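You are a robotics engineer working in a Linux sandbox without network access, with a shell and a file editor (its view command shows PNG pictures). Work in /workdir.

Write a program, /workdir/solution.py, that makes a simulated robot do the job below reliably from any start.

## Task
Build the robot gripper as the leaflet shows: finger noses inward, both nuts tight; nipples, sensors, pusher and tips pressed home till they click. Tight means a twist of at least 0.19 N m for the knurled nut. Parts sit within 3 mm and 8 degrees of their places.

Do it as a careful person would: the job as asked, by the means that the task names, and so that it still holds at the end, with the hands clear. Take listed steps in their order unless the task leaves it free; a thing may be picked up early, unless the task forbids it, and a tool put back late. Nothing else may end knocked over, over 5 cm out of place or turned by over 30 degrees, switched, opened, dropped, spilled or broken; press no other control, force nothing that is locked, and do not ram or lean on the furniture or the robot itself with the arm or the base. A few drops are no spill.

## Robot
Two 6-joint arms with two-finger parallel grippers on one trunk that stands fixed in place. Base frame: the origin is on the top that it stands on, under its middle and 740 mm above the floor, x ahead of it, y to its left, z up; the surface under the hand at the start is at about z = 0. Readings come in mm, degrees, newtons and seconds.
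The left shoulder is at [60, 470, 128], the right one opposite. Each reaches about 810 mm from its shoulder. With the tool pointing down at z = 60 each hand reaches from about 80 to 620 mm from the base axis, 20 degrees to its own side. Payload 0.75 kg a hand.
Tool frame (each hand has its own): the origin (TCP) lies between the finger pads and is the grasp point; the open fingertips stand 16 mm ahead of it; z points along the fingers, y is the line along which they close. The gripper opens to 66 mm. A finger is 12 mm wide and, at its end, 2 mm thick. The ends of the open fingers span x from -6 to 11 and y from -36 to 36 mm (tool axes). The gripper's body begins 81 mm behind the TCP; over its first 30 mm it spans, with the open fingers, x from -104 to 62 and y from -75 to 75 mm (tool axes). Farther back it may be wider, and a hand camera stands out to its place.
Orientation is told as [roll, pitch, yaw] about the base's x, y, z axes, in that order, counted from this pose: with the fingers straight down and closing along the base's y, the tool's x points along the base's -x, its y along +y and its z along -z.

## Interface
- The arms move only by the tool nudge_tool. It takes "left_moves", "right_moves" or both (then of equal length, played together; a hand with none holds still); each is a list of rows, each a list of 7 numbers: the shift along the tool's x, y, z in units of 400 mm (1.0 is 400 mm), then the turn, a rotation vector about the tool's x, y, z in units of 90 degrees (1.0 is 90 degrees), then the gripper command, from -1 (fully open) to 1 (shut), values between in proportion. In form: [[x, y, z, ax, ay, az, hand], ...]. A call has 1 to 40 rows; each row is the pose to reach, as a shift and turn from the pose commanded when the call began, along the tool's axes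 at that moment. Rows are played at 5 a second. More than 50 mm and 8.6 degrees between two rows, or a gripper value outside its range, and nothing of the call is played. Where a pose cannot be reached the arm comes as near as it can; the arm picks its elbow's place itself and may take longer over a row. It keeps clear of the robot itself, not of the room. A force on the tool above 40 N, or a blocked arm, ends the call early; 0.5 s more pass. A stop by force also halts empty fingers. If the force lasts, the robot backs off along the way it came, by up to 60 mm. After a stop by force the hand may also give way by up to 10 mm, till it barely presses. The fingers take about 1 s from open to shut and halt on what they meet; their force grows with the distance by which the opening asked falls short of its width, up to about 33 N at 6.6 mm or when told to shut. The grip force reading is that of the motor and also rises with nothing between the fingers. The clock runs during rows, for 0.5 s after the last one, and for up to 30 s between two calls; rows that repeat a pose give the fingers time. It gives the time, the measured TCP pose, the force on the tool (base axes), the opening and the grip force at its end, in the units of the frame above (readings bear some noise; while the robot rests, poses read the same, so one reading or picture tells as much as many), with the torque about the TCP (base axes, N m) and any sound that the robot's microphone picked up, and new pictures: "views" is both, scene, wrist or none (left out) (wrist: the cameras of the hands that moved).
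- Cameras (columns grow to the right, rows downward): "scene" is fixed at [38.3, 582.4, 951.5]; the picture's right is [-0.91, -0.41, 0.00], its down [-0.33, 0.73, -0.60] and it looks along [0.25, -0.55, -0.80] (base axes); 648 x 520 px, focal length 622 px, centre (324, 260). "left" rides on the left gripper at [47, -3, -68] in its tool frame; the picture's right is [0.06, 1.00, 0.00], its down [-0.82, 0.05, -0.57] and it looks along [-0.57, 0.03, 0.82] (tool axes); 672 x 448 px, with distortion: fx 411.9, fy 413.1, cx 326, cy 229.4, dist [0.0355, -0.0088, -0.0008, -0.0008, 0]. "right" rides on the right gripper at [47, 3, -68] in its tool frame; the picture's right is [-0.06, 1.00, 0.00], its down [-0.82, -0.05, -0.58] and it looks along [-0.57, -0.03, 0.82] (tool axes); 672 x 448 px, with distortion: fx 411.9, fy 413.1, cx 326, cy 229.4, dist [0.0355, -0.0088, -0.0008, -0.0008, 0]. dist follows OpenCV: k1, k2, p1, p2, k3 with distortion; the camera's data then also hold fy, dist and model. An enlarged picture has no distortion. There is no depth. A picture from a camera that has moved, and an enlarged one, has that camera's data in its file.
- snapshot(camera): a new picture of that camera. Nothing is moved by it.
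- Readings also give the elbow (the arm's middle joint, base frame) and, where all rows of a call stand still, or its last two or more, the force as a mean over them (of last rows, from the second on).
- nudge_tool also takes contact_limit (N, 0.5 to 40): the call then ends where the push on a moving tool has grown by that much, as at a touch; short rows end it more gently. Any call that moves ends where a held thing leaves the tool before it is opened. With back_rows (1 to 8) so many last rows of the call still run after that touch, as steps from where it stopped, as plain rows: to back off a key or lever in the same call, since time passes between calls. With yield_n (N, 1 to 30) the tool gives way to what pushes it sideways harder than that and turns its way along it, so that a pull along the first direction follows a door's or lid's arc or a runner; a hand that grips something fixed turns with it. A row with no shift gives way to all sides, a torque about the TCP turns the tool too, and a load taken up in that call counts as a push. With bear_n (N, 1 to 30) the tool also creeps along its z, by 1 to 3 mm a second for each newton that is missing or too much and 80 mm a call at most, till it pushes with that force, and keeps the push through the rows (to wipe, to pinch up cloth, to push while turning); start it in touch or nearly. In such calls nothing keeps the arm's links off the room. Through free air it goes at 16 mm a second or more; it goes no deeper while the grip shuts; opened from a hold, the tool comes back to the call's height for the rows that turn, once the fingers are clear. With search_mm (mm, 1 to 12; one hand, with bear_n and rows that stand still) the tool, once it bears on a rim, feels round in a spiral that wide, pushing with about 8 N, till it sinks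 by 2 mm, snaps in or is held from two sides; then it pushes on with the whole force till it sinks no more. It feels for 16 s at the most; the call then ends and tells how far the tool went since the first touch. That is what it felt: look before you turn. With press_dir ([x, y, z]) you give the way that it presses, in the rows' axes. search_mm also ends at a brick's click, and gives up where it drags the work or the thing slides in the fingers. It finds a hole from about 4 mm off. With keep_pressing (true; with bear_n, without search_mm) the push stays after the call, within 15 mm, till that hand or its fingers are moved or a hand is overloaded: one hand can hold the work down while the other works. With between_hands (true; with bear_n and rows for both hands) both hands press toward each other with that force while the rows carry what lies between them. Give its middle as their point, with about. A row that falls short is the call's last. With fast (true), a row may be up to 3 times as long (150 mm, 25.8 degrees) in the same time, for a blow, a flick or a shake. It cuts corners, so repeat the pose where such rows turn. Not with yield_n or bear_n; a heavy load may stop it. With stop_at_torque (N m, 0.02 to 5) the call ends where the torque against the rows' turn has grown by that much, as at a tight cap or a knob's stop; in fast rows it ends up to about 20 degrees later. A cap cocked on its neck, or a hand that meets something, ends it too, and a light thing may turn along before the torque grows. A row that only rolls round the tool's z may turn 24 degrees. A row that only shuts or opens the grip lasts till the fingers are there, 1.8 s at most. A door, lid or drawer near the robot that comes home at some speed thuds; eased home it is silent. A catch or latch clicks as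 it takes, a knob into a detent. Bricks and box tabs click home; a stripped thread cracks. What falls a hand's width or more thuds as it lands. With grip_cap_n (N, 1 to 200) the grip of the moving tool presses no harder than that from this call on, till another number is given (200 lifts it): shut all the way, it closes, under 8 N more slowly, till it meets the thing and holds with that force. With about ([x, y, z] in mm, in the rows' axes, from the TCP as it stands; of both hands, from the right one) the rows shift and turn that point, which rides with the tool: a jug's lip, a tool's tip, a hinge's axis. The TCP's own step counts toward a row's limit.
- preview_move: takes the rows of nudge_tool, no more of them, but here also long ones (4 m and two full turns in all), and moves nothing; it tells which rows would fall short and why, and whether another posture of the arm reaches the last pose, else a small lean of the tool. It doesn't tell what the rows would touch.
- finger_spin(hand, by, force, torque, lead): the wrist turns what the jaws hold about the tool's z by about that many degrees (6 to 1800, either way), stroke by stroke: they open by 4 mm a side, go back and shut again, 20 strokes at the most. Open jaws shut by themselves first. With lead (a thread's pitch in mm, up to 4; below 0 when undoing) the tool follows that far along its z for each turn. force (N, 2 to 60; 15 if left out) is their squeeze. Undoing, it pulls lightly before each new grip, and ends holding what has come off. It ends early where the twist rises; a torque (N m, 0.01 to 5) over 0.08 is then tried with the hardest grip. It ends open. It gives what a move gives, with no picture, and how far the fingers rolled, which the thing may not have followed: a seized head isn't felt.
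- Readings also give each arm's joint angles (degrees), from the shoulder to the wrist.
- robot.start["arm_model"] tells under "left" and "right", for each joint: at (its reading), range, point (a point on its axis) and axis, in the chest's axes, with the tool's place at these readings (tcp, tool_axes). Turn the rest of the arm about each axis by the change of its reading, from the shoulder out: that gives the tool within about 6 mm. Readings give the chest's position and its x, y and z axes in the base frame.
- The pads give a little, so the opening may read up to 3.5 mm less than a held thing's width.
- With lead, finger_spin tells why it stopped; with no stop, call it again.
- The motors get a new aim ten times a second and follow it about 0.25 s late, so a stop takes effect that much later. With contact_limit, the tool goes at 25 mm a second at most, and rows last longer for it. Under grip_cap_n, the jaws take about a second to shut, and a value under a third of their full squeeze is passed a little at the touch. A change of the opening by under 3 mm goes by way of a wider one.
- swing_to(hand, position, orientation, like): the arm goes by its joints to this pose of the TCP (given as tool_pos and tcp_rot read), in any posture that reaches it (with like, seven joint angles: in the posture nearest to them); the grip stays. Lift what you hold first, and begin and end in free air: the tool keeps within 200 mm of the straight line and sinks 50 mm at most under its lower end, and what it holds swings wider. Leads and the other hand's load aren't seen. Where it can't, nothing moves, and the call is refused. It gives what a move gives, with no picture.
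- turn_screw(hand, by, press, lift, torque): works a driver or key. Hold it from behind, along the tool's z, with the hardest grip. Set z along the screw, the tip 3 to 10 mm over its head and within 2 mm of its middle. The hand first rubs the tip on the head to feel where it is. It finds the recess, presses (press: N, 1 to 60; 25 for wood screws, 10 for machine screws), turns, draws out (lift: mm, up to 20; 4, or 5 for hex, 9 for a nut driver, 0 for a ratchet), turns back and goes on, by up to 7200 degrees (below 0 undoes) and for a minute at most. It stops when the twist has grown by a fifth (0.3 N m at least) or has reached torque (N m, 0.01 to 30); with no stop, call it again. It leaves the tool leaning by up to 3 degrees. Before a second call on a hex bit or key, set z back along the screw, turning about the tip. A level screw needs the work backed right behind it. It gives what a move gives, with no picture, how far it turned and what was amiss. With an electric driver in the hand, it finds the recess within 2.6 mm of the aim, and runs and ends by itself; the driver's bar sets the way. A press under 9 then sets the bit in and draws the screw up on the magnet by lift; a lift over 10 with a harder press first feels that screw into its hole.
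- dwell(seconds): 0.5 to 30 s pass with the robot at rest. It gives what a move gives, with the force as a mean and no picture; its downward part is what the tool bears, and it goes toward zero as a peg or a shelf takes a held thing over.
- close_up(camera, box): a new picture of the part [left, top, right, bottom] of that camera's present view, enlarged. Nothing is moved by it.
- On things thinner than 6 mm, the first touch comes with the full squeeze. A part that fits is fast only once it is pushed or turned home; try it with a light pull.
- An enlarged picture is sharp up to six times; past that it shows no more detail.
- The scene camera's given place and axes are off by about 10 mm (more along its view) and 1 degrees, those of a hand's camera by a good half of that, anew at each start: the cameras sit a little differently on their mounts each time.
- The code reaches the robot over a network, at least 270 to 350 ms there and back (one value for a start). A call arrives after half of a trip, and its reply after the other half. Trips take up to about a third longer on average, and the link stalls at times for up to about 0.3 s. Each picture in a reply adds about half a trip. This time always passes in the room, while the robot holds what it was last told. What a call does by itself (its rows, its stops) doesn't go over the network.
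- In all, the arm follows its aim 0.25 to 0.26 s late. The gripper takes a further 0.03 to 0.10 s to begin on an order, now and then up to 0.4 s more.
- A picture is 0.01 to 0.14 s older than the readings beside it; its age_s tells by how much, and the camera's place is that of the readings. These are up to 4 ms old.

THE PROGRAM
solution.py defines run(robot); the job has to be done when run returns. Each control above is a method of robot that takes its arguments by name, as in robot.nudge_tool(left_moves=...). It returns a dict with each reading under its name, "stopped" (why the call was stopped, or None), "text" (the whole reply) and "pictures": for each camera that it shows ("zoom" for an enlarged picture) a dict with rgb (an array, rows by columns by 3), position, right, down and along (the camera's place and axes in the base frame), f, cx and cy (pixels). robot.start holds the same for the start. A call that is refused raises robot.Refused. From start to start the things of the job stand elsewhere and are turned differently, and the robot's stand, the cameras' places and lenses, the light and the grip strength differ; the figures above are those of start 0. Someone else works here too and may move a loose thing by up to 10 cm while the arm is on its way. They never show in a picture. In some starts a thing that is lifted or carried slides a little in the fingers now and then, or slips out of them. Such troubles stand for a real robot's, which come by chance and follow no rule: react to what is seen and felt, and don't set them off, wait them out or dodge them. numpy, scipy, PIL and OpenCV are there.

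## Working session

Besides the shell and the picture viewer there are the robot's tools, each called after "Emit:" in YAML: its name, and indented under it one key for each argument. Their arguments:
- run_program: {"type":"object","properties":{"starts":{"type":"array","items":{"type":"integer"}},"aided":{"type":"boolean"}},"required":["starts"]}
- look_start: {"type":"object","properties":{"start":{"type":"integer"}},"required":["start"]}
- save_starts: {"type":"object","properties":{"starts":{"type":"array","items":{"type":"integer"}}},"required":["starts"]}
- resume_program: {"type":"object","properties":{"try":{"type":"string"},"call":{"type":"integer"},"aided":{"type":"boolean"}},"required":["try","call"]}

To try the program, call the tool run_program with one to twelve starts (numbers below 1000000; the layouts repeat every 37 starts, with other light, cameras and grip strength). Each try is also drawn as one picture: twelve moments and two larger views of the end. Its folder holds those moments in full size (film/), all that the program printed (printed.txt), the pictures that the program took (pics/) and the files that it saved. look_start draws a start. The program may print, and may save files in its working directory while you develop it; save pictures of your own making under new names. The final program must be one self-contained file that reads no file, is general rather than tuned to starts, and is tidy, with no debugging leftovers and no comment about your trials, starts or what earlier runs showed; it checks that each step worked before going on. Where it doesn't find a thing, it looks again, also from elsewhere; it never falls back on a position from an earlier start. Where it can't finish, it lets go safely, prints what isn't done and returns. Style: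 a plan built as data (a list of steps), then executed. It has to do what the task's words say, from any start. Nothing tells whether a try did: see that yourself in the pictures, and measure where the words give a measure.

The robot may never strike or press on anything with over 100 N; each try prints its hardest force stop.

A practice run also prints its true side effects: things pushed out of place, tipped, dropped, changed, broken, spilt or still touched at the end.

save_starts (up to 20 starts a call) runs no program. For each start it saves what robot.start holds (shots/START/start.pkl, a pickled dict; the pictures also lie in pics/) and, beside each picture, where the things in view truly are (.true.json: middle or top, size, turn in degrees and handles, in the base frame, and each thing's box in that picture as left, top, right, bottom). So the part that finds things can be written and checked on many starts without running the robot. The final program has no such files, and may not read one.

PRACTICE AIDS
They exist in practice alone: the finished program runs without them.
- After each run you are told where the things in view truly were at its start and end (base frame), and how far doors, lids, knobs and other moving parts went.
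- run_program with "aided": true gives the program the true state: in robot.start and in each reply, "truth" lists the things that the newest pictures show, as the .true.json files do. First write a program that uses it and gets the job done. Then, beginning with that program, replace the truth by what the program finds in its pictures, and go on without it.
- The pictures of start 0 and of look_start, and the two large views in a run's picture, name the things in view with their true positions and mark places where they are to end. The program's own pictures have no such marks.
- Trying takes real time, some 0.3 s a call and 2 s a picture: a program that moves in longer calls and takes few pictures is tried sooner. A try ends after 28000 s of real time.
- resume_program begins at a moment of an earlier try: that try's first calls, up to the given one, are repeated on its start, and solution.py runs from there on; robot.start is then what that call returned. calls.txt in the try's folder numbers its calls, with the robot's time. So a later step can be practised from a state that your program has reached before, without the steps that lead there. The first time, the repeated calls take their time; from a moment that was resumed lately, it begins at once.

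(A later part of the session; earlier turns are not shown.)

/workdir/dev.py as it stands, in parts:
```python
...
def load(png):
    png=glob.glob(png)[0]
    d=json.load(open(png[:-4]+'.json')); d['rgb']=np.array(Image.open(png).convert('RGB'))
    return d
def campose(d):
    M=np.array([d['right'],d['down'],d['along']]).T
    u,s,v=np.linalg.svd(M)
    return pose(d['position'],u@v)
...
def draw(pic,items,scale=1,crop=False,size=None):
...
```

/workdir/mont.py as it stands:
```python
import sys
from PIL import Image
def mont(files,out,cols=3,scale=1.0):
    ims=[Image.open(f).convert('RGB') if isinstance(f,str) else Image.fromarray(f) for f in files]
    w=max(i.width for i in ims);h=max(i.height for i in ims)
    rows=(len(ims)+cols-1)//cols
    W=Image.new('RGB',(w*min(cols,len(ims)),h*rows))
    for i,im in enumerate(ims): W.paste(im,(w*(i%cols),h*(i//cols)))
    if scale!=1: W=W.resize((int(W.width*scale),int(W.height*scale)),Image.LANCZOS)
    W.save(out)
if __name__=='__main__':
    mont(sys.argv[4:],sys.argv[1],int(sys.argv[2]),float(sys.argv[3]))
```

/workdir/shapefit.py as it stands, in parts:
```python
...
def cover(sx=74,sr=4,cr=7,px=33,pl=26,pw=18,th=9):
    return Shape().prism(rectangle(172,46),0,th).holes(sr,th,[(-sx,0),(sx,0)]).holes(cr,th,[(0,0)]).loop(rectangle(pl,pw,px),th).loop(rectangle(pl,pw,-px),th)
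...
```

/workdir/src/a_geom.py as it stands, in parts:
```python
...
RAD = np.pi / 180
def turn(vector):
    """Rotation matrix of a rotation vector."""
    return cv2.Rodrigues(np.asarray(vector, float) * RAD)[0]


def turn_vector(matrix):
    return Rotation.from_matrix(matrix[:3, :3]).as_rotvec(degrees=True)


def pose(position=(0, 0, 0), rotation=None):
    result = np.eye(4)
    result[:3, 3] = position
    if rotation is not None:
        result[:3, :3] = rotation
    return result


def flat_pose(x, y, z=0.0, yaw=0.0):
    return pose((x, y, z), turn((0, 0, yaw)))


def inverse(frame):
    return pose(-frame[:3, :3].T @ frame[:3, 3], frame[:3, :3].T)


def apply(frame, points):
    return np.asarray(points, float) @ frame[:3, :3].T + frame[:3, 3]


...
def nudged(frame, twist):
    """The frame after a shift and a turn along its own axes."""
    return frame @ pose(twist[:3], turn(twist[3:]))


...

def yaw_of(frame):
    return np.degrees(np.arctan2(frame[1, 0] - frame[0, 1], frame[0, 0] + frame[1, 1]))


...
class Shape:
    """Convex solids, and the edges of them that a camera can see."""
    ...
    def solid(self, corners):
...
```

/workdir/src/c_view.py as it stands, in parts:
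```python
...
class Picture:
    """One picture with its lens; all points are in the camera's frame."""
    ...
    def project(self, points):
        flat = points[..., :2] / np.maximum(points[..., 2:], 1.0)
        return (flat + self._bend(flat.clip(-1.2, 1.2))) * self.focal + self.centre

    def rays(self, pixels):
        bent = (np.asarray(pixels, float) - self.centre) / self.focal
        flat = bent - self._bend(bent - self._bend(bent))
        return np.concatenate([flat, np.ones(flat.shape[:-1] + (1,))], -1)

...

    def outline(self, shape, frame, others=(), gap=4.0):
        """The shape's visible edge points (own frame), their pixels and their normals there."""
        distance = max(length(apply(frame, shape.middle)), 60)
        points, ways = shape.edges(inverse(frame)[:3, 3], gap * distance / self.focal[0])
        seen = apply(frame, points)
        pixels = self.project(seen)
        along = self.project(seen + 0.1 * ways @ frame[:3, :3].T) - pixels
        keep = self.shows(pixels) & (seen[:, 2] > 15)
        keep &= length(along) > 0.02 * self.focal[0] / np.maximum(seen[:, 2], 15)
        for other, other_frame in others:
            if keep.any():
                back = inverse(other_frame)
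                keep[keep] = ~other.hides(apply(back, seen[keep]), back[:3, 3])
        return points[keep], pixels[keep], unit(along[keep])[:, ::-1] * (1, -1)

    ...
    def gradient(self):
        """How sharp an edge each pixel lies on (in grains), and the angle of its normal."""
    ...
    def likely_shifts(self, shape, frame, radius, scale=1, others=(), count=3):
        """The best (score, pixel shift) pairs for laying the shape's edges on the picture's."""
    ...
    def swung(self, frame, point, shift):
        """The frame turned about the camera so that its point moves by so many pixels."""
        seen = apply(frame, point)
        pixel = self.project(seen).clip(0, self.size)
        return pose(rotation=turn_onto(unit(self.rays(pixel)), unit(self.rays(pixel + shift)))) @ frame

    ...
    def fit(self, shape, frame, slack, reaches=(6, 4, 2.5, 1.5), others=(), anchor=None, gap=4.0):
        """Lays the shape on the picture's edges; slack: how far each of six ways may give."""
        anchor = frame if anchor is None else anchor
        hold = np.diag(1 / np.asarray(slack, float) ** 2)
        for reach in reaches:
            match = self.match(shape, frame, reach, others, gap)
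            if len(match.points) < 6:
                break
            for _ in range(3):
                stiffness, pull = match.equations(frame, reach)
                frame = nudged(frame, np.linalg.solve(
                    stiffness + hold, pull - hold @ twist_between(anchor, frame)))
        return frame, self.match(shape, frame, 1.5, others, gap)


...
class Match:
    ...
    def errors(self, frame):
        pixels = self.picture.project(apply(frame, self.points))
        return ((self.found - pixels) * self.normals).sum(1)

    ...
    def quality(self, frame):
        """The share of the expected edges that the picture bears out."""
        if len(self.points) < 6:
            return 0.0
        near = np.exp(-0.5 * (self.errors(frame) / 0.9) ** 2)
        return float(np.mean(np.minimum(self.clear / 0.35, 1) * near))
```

```bash
cd /workdir && cat an1.py an3.py an4.py && tail -45 solution.py && ls runs runs/008_start1 start0/pics
```

```text
from dev import *
ch=Chain([60,470,128])
def meas(r,h='left'): return pose(r[h+'_tool_pos'],Rotation.from_euler('xyz',r[h+'_tcp_rot'],degrees=True).as_matrix()@TOOL_DOWN)
if __name__=='__main__':
  for s in (1,6):
    fl,log=pickle.load(open(f'runs/006_start{s}/log.pkl','rb'))
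    L=[e for e in log if not e['r']['pictures']][1:]
    for a,b in list(zip(L[:30],L[30:]))[:(30 if s==1 else 18)]:
        print(*[(ch.joints(meas(e['r']))-ch.joints(e['cmd'])) for e in (a,b)], a['r']['left_mean force'])
    print(ch.joints(meas(a['r'])),a['r']['left_joint angles'])
  mont([e['r']['pictures']['left']['rgb'] for e in log[1:7]],'/tmp/a.png',3,0.8)
  print([e['r']['left_opening'] for e in log[1:7]],[e['r']['clock'] for e in log[0:7]])
from an1 import *
from scipy.optimize import least_squares
D=[];G=[]
for s in range(20):
    d=pickle.load(open(f'shots/{s}/start.pkl','rb'))
    for h in('left','right'):
        p=d['pictures'][h]; G.append(inverse(meas(d,h))@campose(p)); D.append((len(G)-1,Picture(p),d[h+'_opening']))
        if h=='left' and s in(1,6):
            for e in pickle.load(open(f'runs/006_start{s}/log.pkl','rb'))[1][1:5]: D.append((len(G)-1,Picture(e['r']['pictures'][h]),e['r']['left_opening']))
for s in (1,6):
    F,DD=pickle.load(open(f'/tmp/cal{s}.pkl','rb')); print(np.mean([d[1][:3,3] for d in DD],0),np.std([d[1][:3,3] for d in DD],0),G[2*s][:3,3],np.mean([turn_vector(d[1]) for d in DD],0)); G[2*s]=DD[0][1]
print(np.mean([g[:3,3] for g in G[::2]],0),np.mean([g[:3,3] for g in G[1::2]],0),np.mean([turn_vector(g) for g in G[::2]],0),np.mean([turn_vector(g) for g in G[1::2]],0))
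(G[0].round(4),G[1].round(4),np.std([g[:3,3] for g in G[::2]],0))
def lines(p,o,s):
    a1,a2,b,t,c,w,z2,yi,y0=p
    P=[np.array([x,s*(o/2+y),z]) for x,y,z in[(b,yi,-30),(a1,y0,z2),(a2,y0,z2),(a2,t,z2),(c,w,-15)]]
    return list(zip(P,P[1:]))
p=np.array([-3,7,-12,2,13,15,16,2,0.]);X=np.zeros((len(G),6))
def mk(p,o):
    sh=Shape(); sh.lines=lines(p,o,1)+lines(p,o,-1); sh.solid(np.r_[np.eye(3),[[0,0,0]]]*.01); return sh
for g,pic,o in D:
    if o>65:
        T=inverse(G[g]); best=(0,)
        for dz in(-10,-5,0,5,10):
            T1=shifted(T,[0,0,dz]); sc,sf=pic.likely_shifts(mk(p,o),T1,60,3)[0]
            if sc>best[0]: best=sc,np.r_[-sf*(96+dz)/412,-dz]
        X[g,:3]=best[1]
for reach in(14,10,6,3,2):
    M=[]
    for g,pic,o in D:
        T=inverse(nudged(G[g],X[g]))
        for s in(1,-1):
            for i,(a,b) in enumerate(lines(p,o,s)):
                u=np.linspace(.1,.9,[16,8,3,16][i])[:,None]; u=u if i!=2 else .3+.4*u
                px=pic.project(apply(T,a+u*(b-a))); n=np.tile(unit(px[-1]-px[0])[::-1]*(1,-1),(len(px),1))
                off,cl=pic.find_edges(px,n,reach); M.append((g,pic,o,s,i,u,px+off[:,None]*n,n,cl*pic.shows(px)))
    def res(x):
        XX=x[9:].reshape(-1,6); Ts=[inverse(nudged(G[g],XX[g])) for g in range(len(G))]; out=[(XX/[5,5,6,.4,.4,.4]).ravel(),(x[:9]-p)/5,(XX[2]-[0.87,7.48,-5.08,0.52,-0.03,0.06])/[.3,.3,.3,.1,.1,.1],(XX[12]-[-1.95,2.83,-9.12,0,0,-.08])/[.3,.3,.3,.1,.1,.1]]
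        for g,pic,o,s,i,u,f,n,cl in M:
            a,b=lines(x[:9],o,s)[i]; out.append(((f-pic.project(apply(Ts[g],a+u*(b-a))))*n).sum(1)*cl/(0.15*reach))
        return np.concatenate(out)
    x=np.r_[p,X.ravel()]
    own=np.r_[np.repeat(np.arange(len(G)),6),[-1]*9,[2]*6,[12]*6,np.concatenate([[m[0]]*len(m[5]) for m in M])]
    for it in range(5):
        r0=res(x);J=np.zeros((len(r0),len(x)))
        for k in range(9): e=np.zeros(len(x));e[k]=1e-3;J[:,k]=(res(x+e)-r0)*1e3
        for k in range(6):
            e=np.zeros(len(x));e[9+k::6]=1e-3;d=(res(x+e)-r0)*1e3;ok=own>=0;J[np.nonzero(ok)[0],9+6*own[ok]+k]=d[ok]
        w=1/(1+(r0/2)**2);w[:X.size+21]=1
        x=x-np.linalg.solve(J.T@(J*w[:,None]),J.T@(w*r0))
    class r: pass
    r.x=x;r.fun=r0
    p=r.x[:9];X=r.x[9:].reshape(-1,6); print(reach,p,np.median(abs(r.fun))*.15*reach)
print(X.mean(0),X.std(0),X[2],X[12])
mont([draw(pic,[(mk(p,o),inverse(nudged(G[g],X[g])))]) for g,pic,o in (D[0],D[5],D[6],D[9])],'/tmp/a.png',2,0.7)
from an1 import *
from scipy.optimize import least_squares
mount=pose([47.07,-2.95,-68.92],turn([-28.07,-26.45,83.61]))
def grav(q):
    T,P,A=ch.walk(q); ms=[(P[2]*.5+P[1]*.5,0.8,1),((P[2]+P[3])/2,0.7,2),(P[3]+T[:3,2]*90,0.9,5)]
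    return np.array([sum(np.cross(c-P[j],[0,0,-9.81*m])@A[j] for c,m,last in ms if j<=last) for j in range(6)])/1000
for s in (1,6):
    fl,log=pickle.load(open(f'runs/006_start{s}/log.pkl','rb'));F,D=pickle.load(open(f'/tmp/cal{s}.pkl','rb'))
    E=[e for e in log[7:] if e['r']['pictures']]
    Q={'tool':[ch.joints(meas(e['r'])) for e in E],'cam':[ch.joints(campose(e['r']['pictures']['left'])@inverse(mount)) for e in E],'joint':[np.delete(e['r']['left_joint angles'],2)*[-1,1,1,-1,1,-1] for e in E]}
    Q['mean']=np.mean(list(Q.values()),0)
    for a,b in(('tool','cam'),('tool','joint'),('cam','joint')):
        t=np.array([twist_between(ch.tool(x),ch.tool(y)) for x,y in zip(Q[a],Q[b])]);print(a,b,t.mean(0),t.std(0))
    for k,qs in Q.items():
        def tw(x):
            out=[]
            for q,(_,_,ql,T,H,dq) in zip(qs,D):
                g=grav(q); qq=q+x[:6]+np.r_[0,x[15:19],0]*g
                Tt=ch.tool(np.r_[qq[:5],0])@pose([x[19],x[20],0])@flat_pose(0,0,0,qq[5]); Cm=nudged(mount,x[6:12])
                out.append(twist_between(Tt@pose([0,0,130]),nudged(F,[x[12],x[13],0,0,0,x[14]])@inverse(T)@inverse(Cm)@pose([0,0,130])))
            return np.array(out)[1:]
        r=least_squares(lambda x:np.r_[(tw(x)/[.3,.3,.3,.15,.15,.1]).ravel(),x/np.r_[[3]*6,[5]*3,[.6]*3,.4,.4,.4,1,1,3,3,2,2]],np.zeros(21),loss='soft_l1')
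        print(s,k,r.x,tw(r.x).std(0))
        upper, bend = length(UPPER_ARM), np.arctan2(UPPER_ARM[0], UPPER_ARM[2])
        elbow = np.arccos(np.clip((wrist @ wrist - upper ** 2 - FOREARM ** 2)
                                  / (2 * upper * FOREARM), -1, 1))
        lift = (np.arctan2(length(wrist[:2]), wrist[2])
                - np.arctan2(FOREARM * np.sin(elbow), upper + FOREARM * np.cos(elbow)))
        arm = np.degrees([np.arctan2(wrist[1], wrist[0]), lift - bend, elbow + bend])
        rest = turn((0, -arm[1] - arm[2], 0)) @ turn((0, 0, -arm[0])) @ tool[:3, :3]
        return np.r_[arm, np.degrees([np.arctan2(rest[1, 2], rest[0, 2]),
                                      np.arccos(np.clip(rest[2, 2], -1, 1)),
                                      np.arctan2(rest[2, 1], -rest[2, 0])])]

    def margin(self, tool):
        """How many degrees the tightest joint has to spare at this pose."""
        joints = self.joints(tool)
        return min((joints - JOINT_LOW).min(), (JOINT_HIGH - joints).min())

import pickle,time
class A:
    def __init__(s,robot,h):
        s.robot=robot;s.h=h;s.ch=Chain([60,470 if h=='left' else -470,128]);s.log=[];s.g=-1
    def rec(s,r,rows=None):
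        s.r=r; s.log.append(dict(cmd=s.cmd.copy(),rows=rows,r={k:v for k,v in r.items() if k!='text'})); return r
    def swing(s,T):
        r=s.robot.swing_to(hand=s.h,position=T[:3,3].tolist(),orientation=Rotation.from_matrix(T[:3,:3]@TOOL_DOWN).as_euler('xyz',degrees=True).tolist()); s.cmd=T; return s.rec(r)
    def play(s,Ts,**k):
        rows=[(twist_between(s.cmd,T)/[400,400,400,90,90,90]).tolist()+[s.g] for T in Ts]
        r=s.robot.nudge_tool(**{s.h+'_moves':rows},**k); s.cmd=Ts[-1]; return s.rec(r,Ts)
    def go(s,T,**k):
        q0=s.ch.joints(s.cmd);q1=s.ch.joints(T);t=twist_between(s.cmd,T)
        n=int(max(length(t[:3])/35,length(t[3:])/7))+1
        return s.play([s.ch.tool(q0+(q1-q0)*(i+1)/n) for i in range(n)]+[T]*2,**k)
def run(robot):
    t=time.time()
    arms=[A(robot,'left'),A(robot,'right')]
    def P(a,r,az,yaw,z=230):
        s=-1 if a.h=='left' else 1
        return pose([60+r*np.cos(s*az*RAD),a.ch.shoulder[1]+r*np.sin(s*az*RAD),z],tool_rotation(s*(az+yaw)))
    for a in arms: a.swing(P(a,200,10,0))
    for a in arms:
        for v in [(180,10,0),(180,50,0),(180,85,0),(310,80,0),(330,62,0),(330,37,0),(330,10,0),(450,8,0),(450,30,0),(450,50,0),(450,68,0),(480,60,70),(480,48,130),(440,72,-70)]:
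            a.swing(P(a,*v)); a.play([a.cmd],views='wrist')
        a.swing(P(a,200,10,0))
    sc=robot.snapshot(camera='scene')
    pickle.dump(({a.h:a.log for a in arms},dict(sc)),open('log.pkl','wb'))
    print(time.time()-t)
runs:
002_start4
003_start4
004_start4
005_start4
006_start1
006_start6
007_start13
007_start5
008_start1
008_start10
008_start18
008_start19
008_start6
008_start7

runs/008_start1:
calls.txt
film
film.png
log.pkl
pics
printed.txt
solution.py

start0/pics:
000_left.json
000_left.png
000_right.json
000_right.png
000_scene.json
000_scene.png
```

View /workdir/start0/pics/000_scene.png

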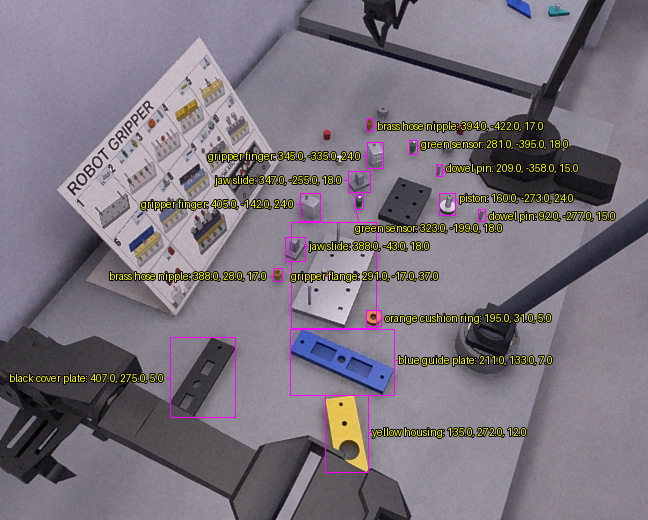

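```bash
cd /workdir && python3 -c "
from dev import *
L,sc=pickle.load(open('runs/008_start10/log.pkl','rb'))
ims=[e['r']['pictures']['right']['rgb'] for e in L['right'] if e['r']['pictures']]
mont([ims[i] for i in (1,2,3,4,5,9,10,11,13)],'/tmp/a.png',3,0.9)
print([t for t in L['right'][-2]['r']['truth']][:2])
"; cat runs/008_start10/calls.txt | head -8
```

```text
[{'name': 'gripper flange', 'centre': [197.0, 44.0, 37.0], 'size': [184.0, 100.0, 74.0], 'yaw': -12.0, 'tilt': 0, 'foot_top_z': [0.0, 74.0]}, {'name': 'dowel pin', 'centre': [343.0, -1.0, 15.0], 'size': [8.0, 8.0, 30.0], 'yaw': -135.0, 'tilt': 0, 'foot_top_z': [0.0, 30.0]}]
1 1.4 s swing_to
2 3.0 s swing_to
3 4.1 s swing_to
4 5.2 s nudge_tool
5 7.2 s swing_to
6 8.2 s nudge_tool
7 10.1 s swing_to
8 11.2 s nudge_tool
```

View /tmp/a.png

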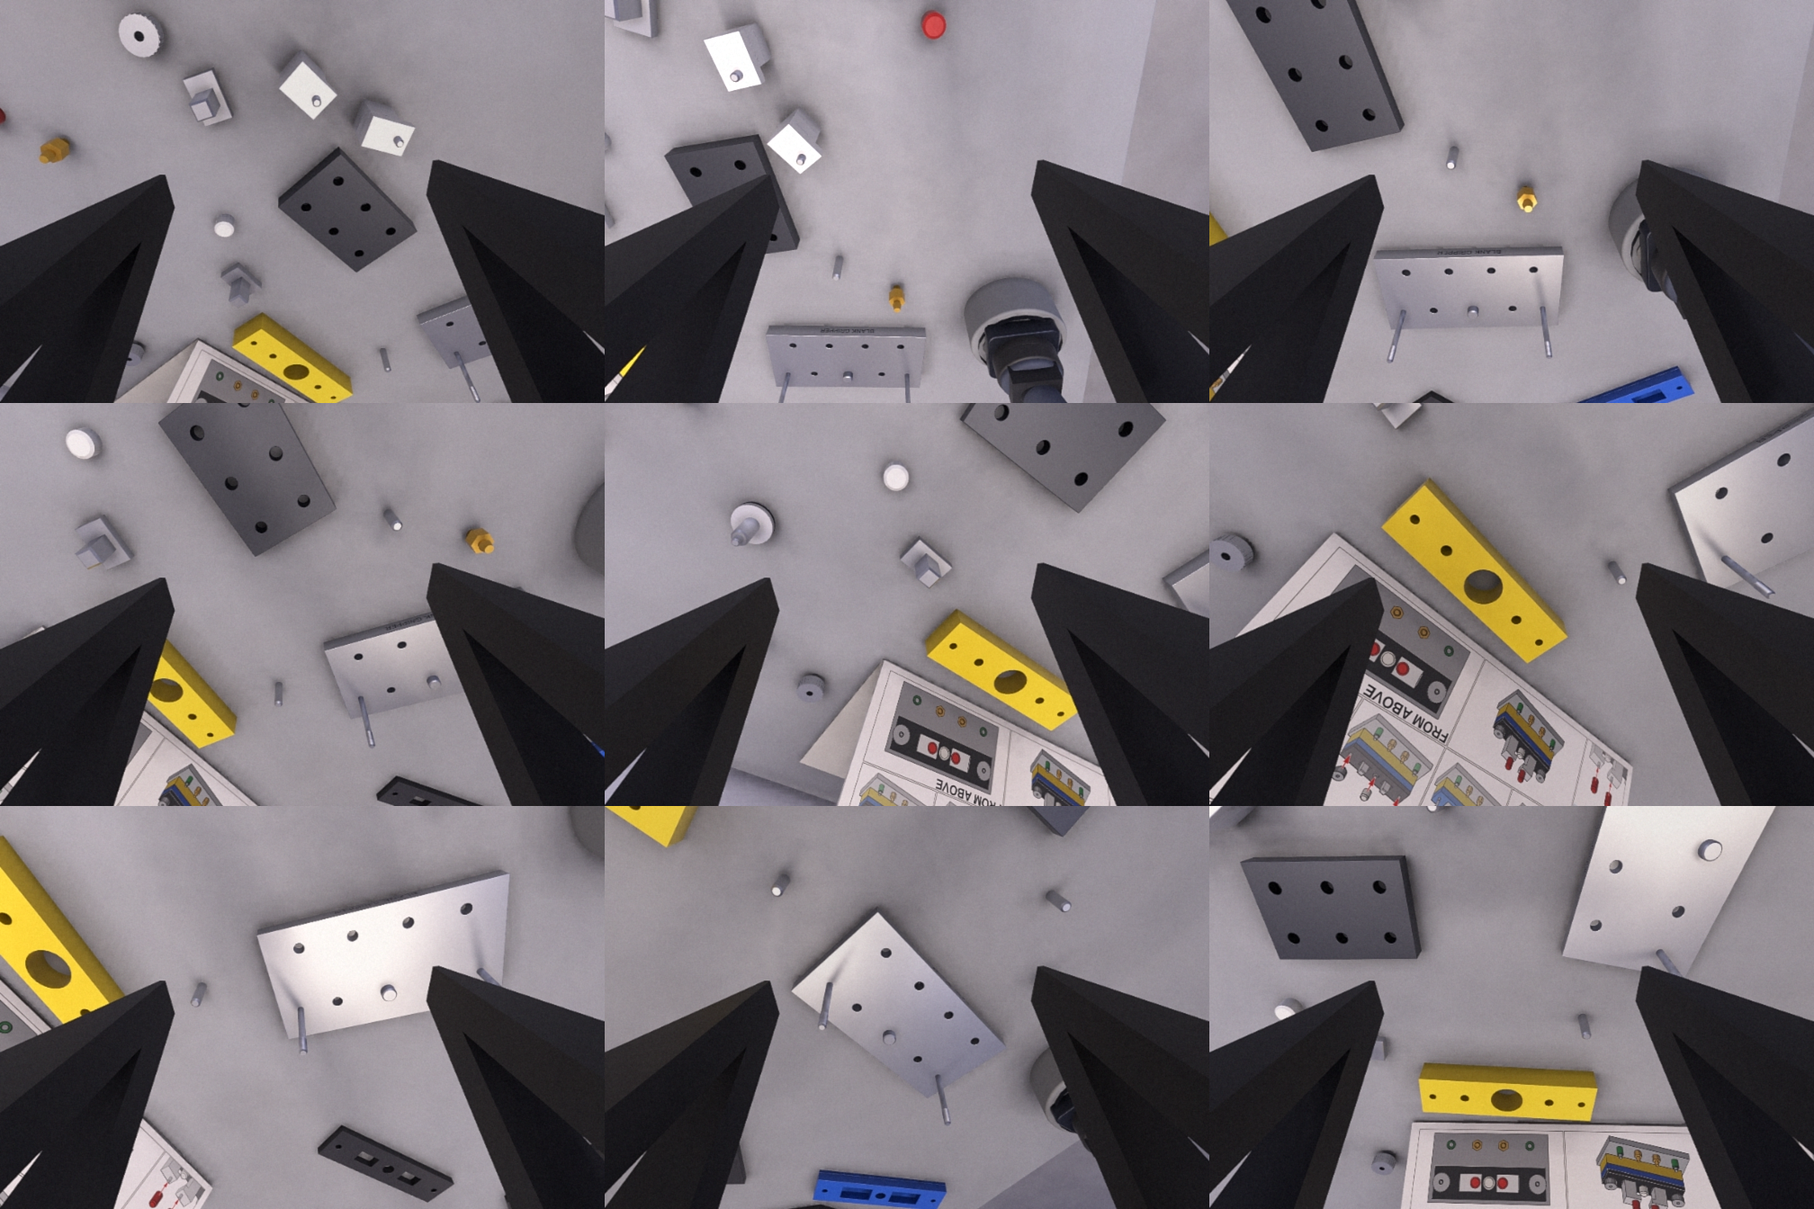

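```bash
cd /workdir && python3 -c "
from dev import *
ims=[]
for s in range(20):
    d=pickle.load(open(f'shots/{s}/start.pkl','rb'));p=d['pictures']['scene']
    if s<8: print(s,np.array(p['position']),np.array(p['along']),p['f'])
    ims.append(p['rgb'])
mont(ims,'/tmp/a.png',5,0.6)
"
```

```text
0 [ 38.3 582.4 951.5] [ 0.25 -0.55 -0.8 ] 621.7
1 [ -70.3 -162.6 1365.9] [ 0.31  0.15 -0.94] 714.3
2 [ -89.  -795.3 1051.1] [ 0.26  0.63 -0.73] 714.3
3 [-249.4  691.5 1252.4] [ 0.32 -0.46 -0.83] 714.3
4 [ -88.1   26.9 1424.6] [ 0.26 -0.   -0.97] 714.3
5 [-377.9 -525.9  751.2] [ 0.5   0.57 -0.66] 555.5
6 [-279.1 -663.8 1178.2] [ 0.33  0.5  -0.8 ] 704.0
7 [-39.8 572.1 874.1] [ 0.26 -0.6  -0.75] 548.7
```

View /tmp/a.png

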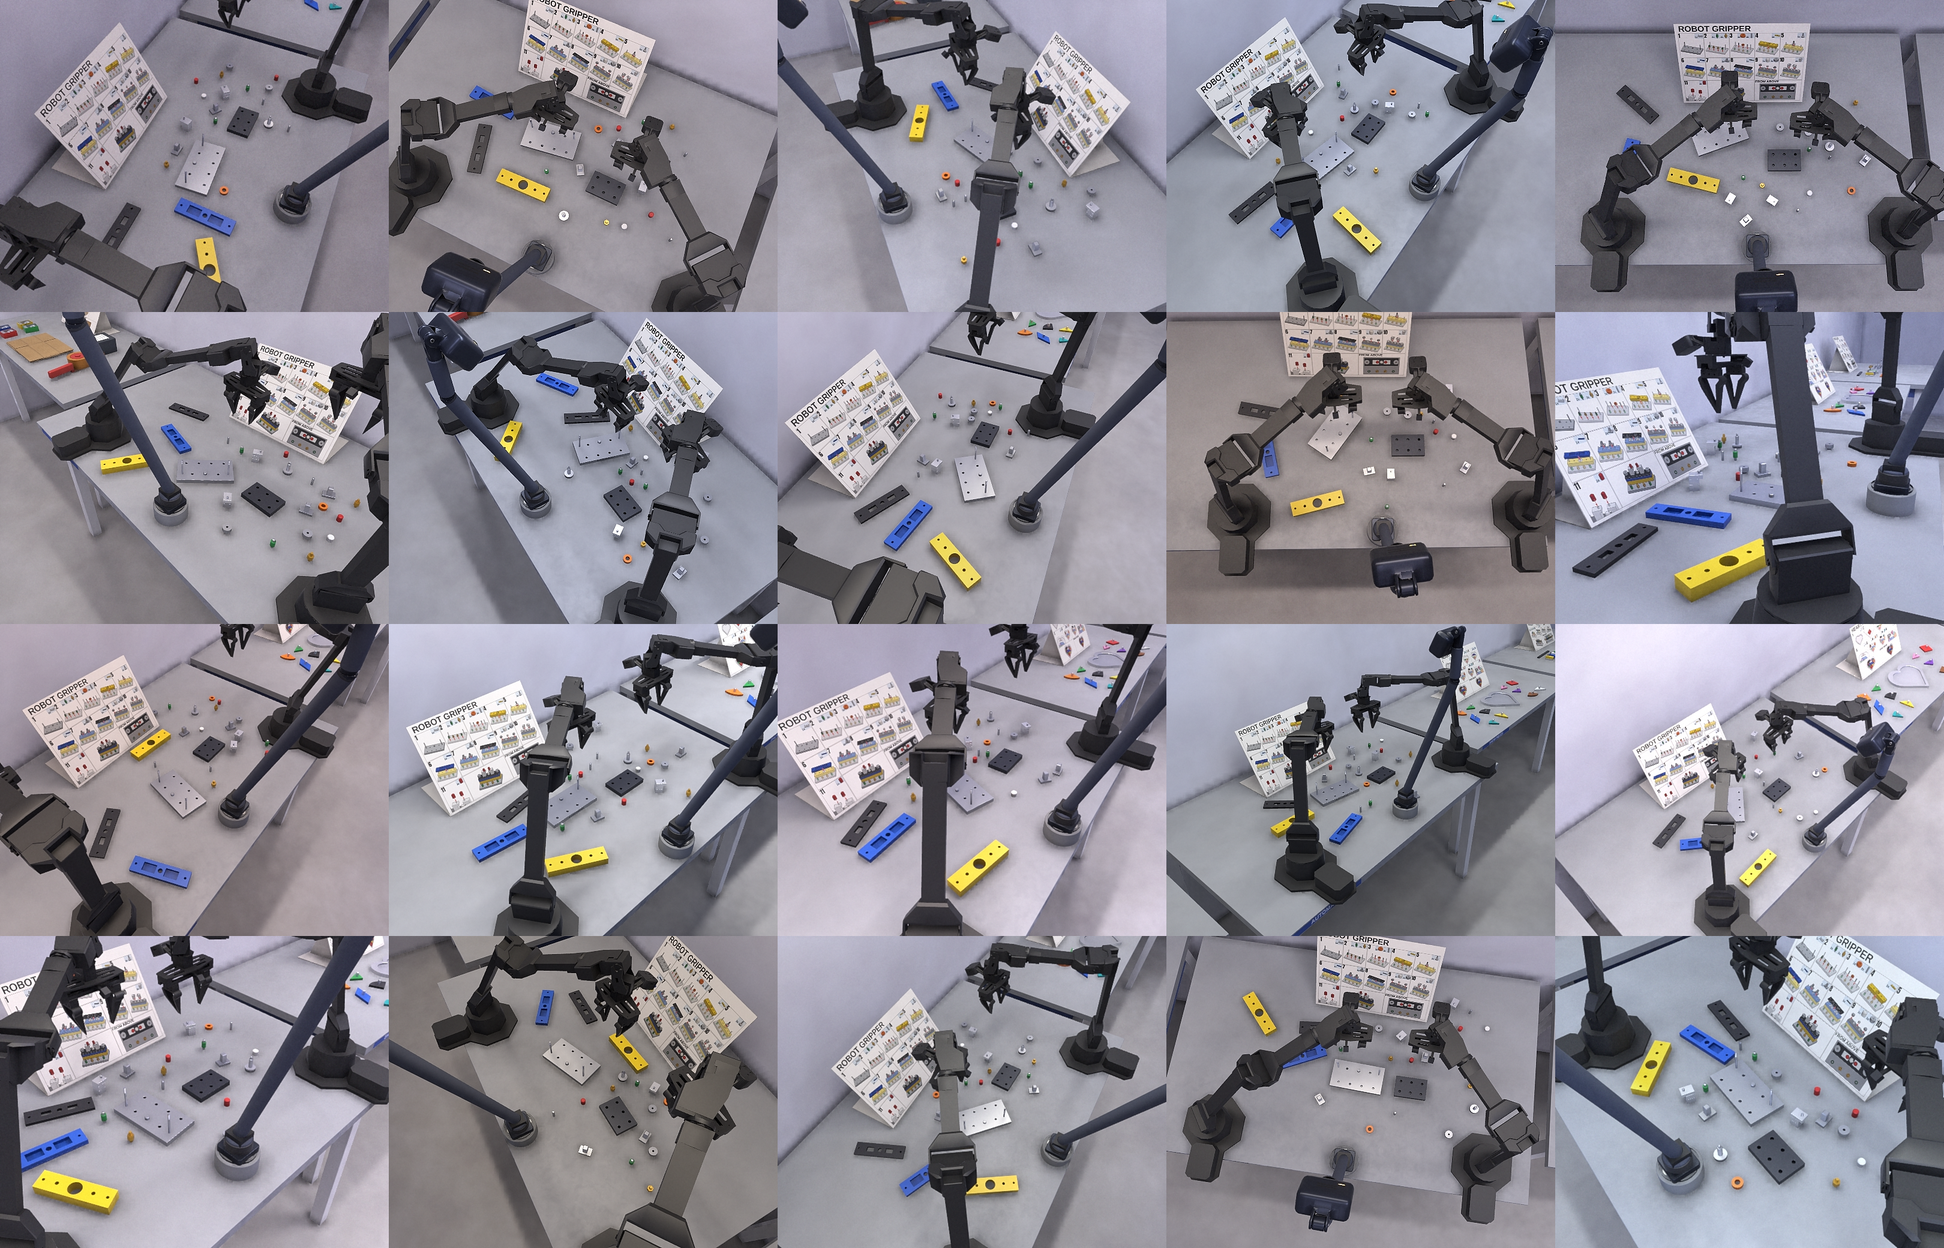

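```bash
cd /workdir && cat > an6.py <<'E'
from dev import *
d=pickle.load(open('shots/0/start.pkl','rb'));p=d['pictures']['scene'];pic=Picture(p);C=campose(p)
def hit(px,ax,v):
    r=C[:3,:3]@pic.rays(px);return C[:3,3]+r*(v-C[ax,3])/r[ax]
a,b=hit((178,316),2,0),hit((273,170),2,0);print(a,b,hit((88,281),2,0),hit((55,202),1,a[1]),hit((199,38),1,b[1]))
def mk(W,D,H):
    sh=Shape(); c=np.array([(0,-W/2,0),(0,W/2,0),(D,W/2,H),(D,-W/2,H)],float); sh.lines=list(zip(c,np.roll(c,1,0)))
    return sh.solid(np.r_[c,[(2*D,-W/2,0),(2*D,W/2,0)]])
sh=mk(430,130,290)
P=[pickle.load(open(f'shots/{s}/start.pkl','rb'))['pictures']['scene'] for s in range(20)]
ims=[]
for s,p in enumerate(P):
    pic=Picture(p);C=campose(p);best=(0,)
    for yaw in(-8,0,8):
      for x in (440,520):
        for y in (-20,100):
          T=inverse(C)@flat_pose(x,y,0,yaw)
          for sc,sf in pic.likely_shifts(sh,T,50,3,count=2):
            T1=pic.swung(T,sh.middle,sf); m=apply(C@T1,sh.middle); r=m-C[:3,3]; m=C[:3,3]+r*(sh.middle[2]-C[2,3])/r[2]
            T1=inverse(C)@flat_pose(m[0],m[1],0,yaw)@pose([-sh.middle[0],0,0])
            T2,m=pic.fit(sh,T1,[40,40,12,1,1,5],(10,6,4,2.5,1.5))
            if m.quality(T2)>best[0]: best=m.quality(T2),T2
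    W=C@best[1];print(s,round(best[0],2),W[:3,3],turn_vector(W)); ims.append(draw(pic,[(sh,best[1])]))
mont(ims[:8],'/tmp/a.png',4,0.7)
E
python3 an6.py
```

```text
[516.66 151.1    0.  ] [ 527.35 -246.33    0.  ] [711.07 154.16   0.  ] [694.54 151.1  222.8 ] [ 658.56 -246.33  284.67]
0 0.95 [538.82 -77.62 -27.2 ] [-1.58  3.19 -0.02]
1 0.85 [588.2  208.67 -15.37] [1.81 0.19 1.37]
2 0.75 [546.42 122.28 -17.83] [-0.45  0.33  0.35]
3 0.75 [562.66  17.54 -19.09] [-0.38  0.92 -0.14]
4 0.87 [508.25  46.72 -36.93] [-0.    3.6  -0.05]
5 0.77 [566.05  74.41 -29.83] [0.67 0.37 4.16]
6 0.71 [515.41 155.    -9.47] [-0.9   0.43 -5.92]
7 0.93 [572.72 -84.77 -16.48] [-1.42  2.92 -1.28]
8 0.86 [580.81 120.85 -20.99] [-0.1   1.61 -1.1 ]
9 0.73 [496.96  45.44 -13.61] [1.09 2.17 7.11]
10 0.87 [516.7   20.47 -13.56] [0.08 0.8  0.34]
11 0.7 [548.01 207.9  -21.68] [1.  1.3 2.1]
12 0.8 [605.7   82.12 -20.85] [-1.29  1.13 -1.77]
13 0.78 [557.81  27.67 -31.18] [-1.74 -0.23  0.25]
14 0.76 [555.34 152.3  -14.54] [-1.67 -0.26 -3.49]
15 0.61 [480.48  29.07   6.48] [0.14 0.43 0.55]
16 0.69 [566.28 106.74 -19.57] [ 1.5  -1.22 -1.12]
17 0.65 [524.3   11.18 -15.57] [0.69 0.68 4.1 ]
18 0.88 [558.1   -3.19 -15.46] [-0.09  1.66 -2.86]
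19 0.72 [498.05 105.22 -20.85] [ 0.4  -1.28 -0.05]
```

View /tmp/a.png

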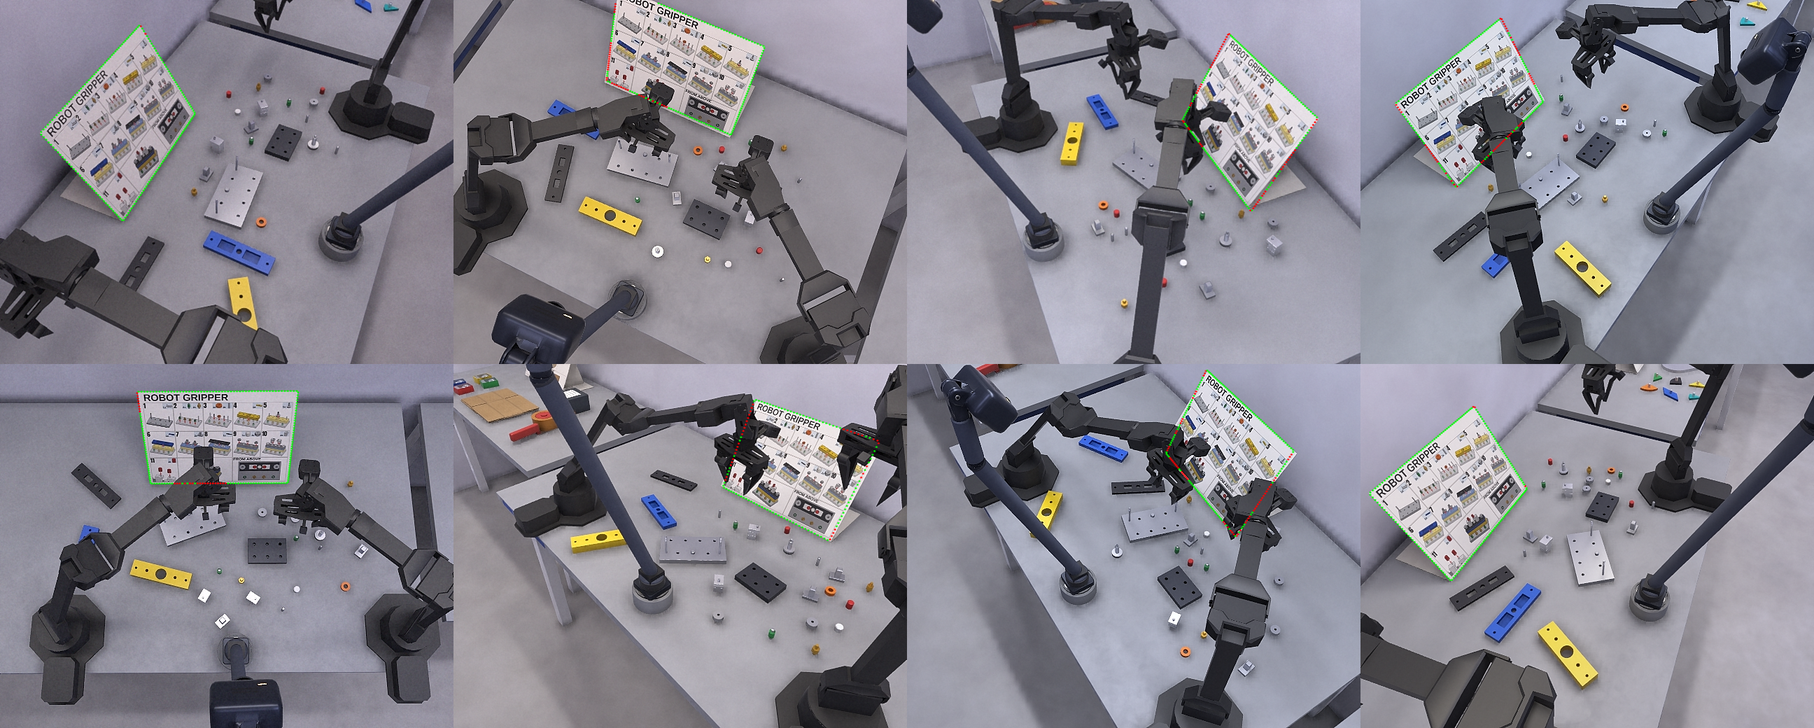

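```bash
cd /workdir && cat > an7.py <<'E'
from an1 import *
mount=pose([47.07,-2.95,-68.92],turn([-28.07,-26.45,83.61]))
def jaws(opening):
    sh=Shape()
    for side in(1,-1):
        c=(np.array([(-25.7,6.6,-50),(-1.9,-.08,15.47),(8.11,-.08,15.47),(8.11,1.53,15.47),(21.1,30.7,-50),(-1.9,1.53,15.47),(-25.7,30.7,-50),(21.1,6.6,-50)])+(0,opening/2,0))*(1,side,1)
        sh.lines+=zip(c[:4],c[1:5]); sh.solid(c)
    return sh
ims=[]
for e in pickle.load(open(f'runs/006_start1/log.pkl','rb'))[1][1:7]:
    pic=Picture(e['r']['pictures']['left']);o=e['r']['left_opening']
    T=inverse(nudged(mount,[0.87,7.48,-5.08,0.52,-0.03,0.06]))
    pic.rgb=(255*(pic.rgb/255.)**0.45).astype(np.uint8)
    ims.append(draw(pic,[(jaws(o),T,str(o))]))
mont(ims,'/tmp/a.png',3,0.9)
E
python3 an7.py
```

```text
(no output)
```

View /tmp/a.png

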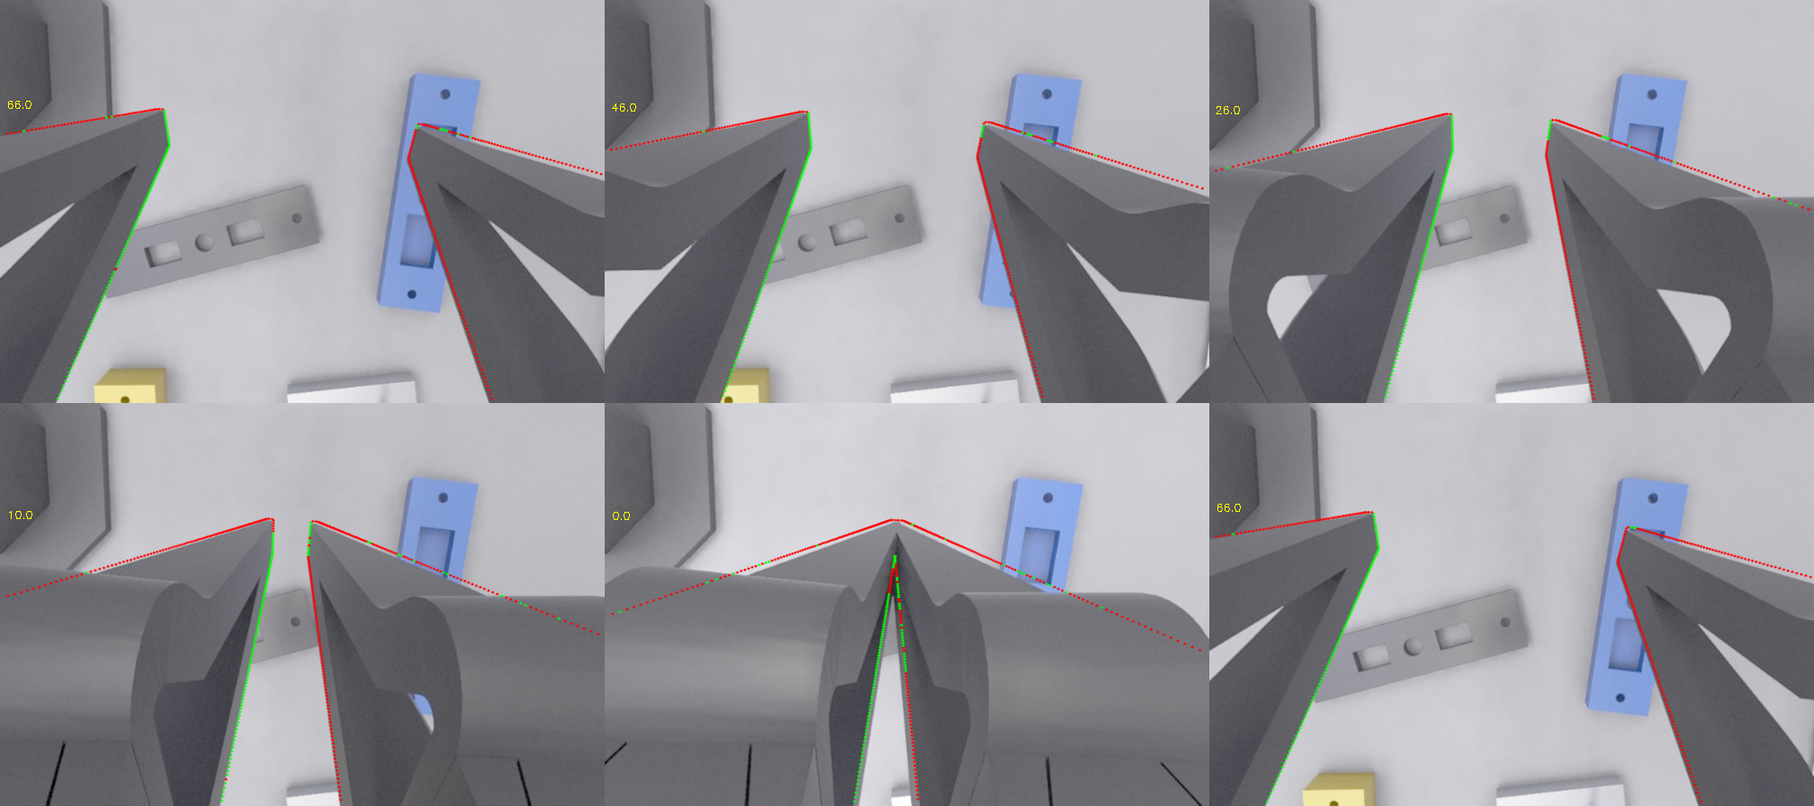

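```bash
cd /workdir && python3 - <<'E'
import re
s=open('src/a_geom.py').read()
s=s.replace('''def yaw_of(frame):''','''def carry(frame):
    """The matrix that tells a twist of the outer axes along the axes of this frame."""
    result = np.zeros((6, 6))
    result[:3, :3] = result[3:, 3:] = frame[:3, :3].T
    result[:3, 3:] = frame[:3, :3].T @ np.cross(frame[:3, 3], np.eye(3)) * RAD
    return result


def spread(*deviations):
    """The covariance of independent errors."""
    return np.diag(np.square(np.array(deviations, float)))


def yaw_of(frame):''')
open('src/a_geom.py','w').write(s)
s=open('src/c_view.py').read()
s=s.replace('''slack: how far each of six ways may give."""''','''slack is the covariance of the anchor."""''').replace("hold = np.diag(1 / np.asarray(slack, float) ** 2)","hold = np.linalg.inv(slack)")
s=s.replace('''    def outline(self''','''    def cover(self, placed, grow=0):
        """Which pixels the (shape, frame) pairs cover."""
        mask = np.zeros(self.rgb.shape[:2], np.uint8)
        for shape, frame in placed:
            for solid in shape.solids:
                seen = apply(frame, solid)
                if seen[:, 2].max() > 5:
                    corners = self.project(seen).clip(-3e4, 3e4).round().astype(np.int32)
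                    cv2.fillConvexPoly(mask, cv2.convexHull(corners), 1)
        brush = cv2.getStructuringElement(cv2.MORPH_ELLIPSE, (2 * abs(grow) + 1,) * 2)
        return (cv2.dilate if grow > 0 else cv2.erode)(mask, brush) > 0

    def outline(self''')
open('src/c_view.py','w').write(s)
E
cat > an8.py <<'E'
from dev import *
ims=[]
for s,h,idx in ((6,'right',(1,4,9)),(19,'right',(1,4,9)),(7,'right',(1,4,9))):
    L,sc=pickle.load(open(f'runs/008_start{s}/log.pkl','rb'))
    P=[e['r']['pictures'][h] for e in L[h] if e['r']['pictures']]
    for i in idx:
        p=Picture(P[i]);g=p.gradient[0];im=p.rgb.copy();im[g>1.3]=(0,255,255);im[g>2]=(255,0,255);ims.append(im);print(p.grain,end=' ')
mont(ims,'/tmp/a.png',3,0.85)
E
python3 an8.py
```

```text
0.9999454379081726 1.0243670105934144 1.0824000597000123 1.701671576499939 1.9158605098724366 1.905994749069214 1.0036991000175477 0.9412083387374878 0.9491968512535095 
```

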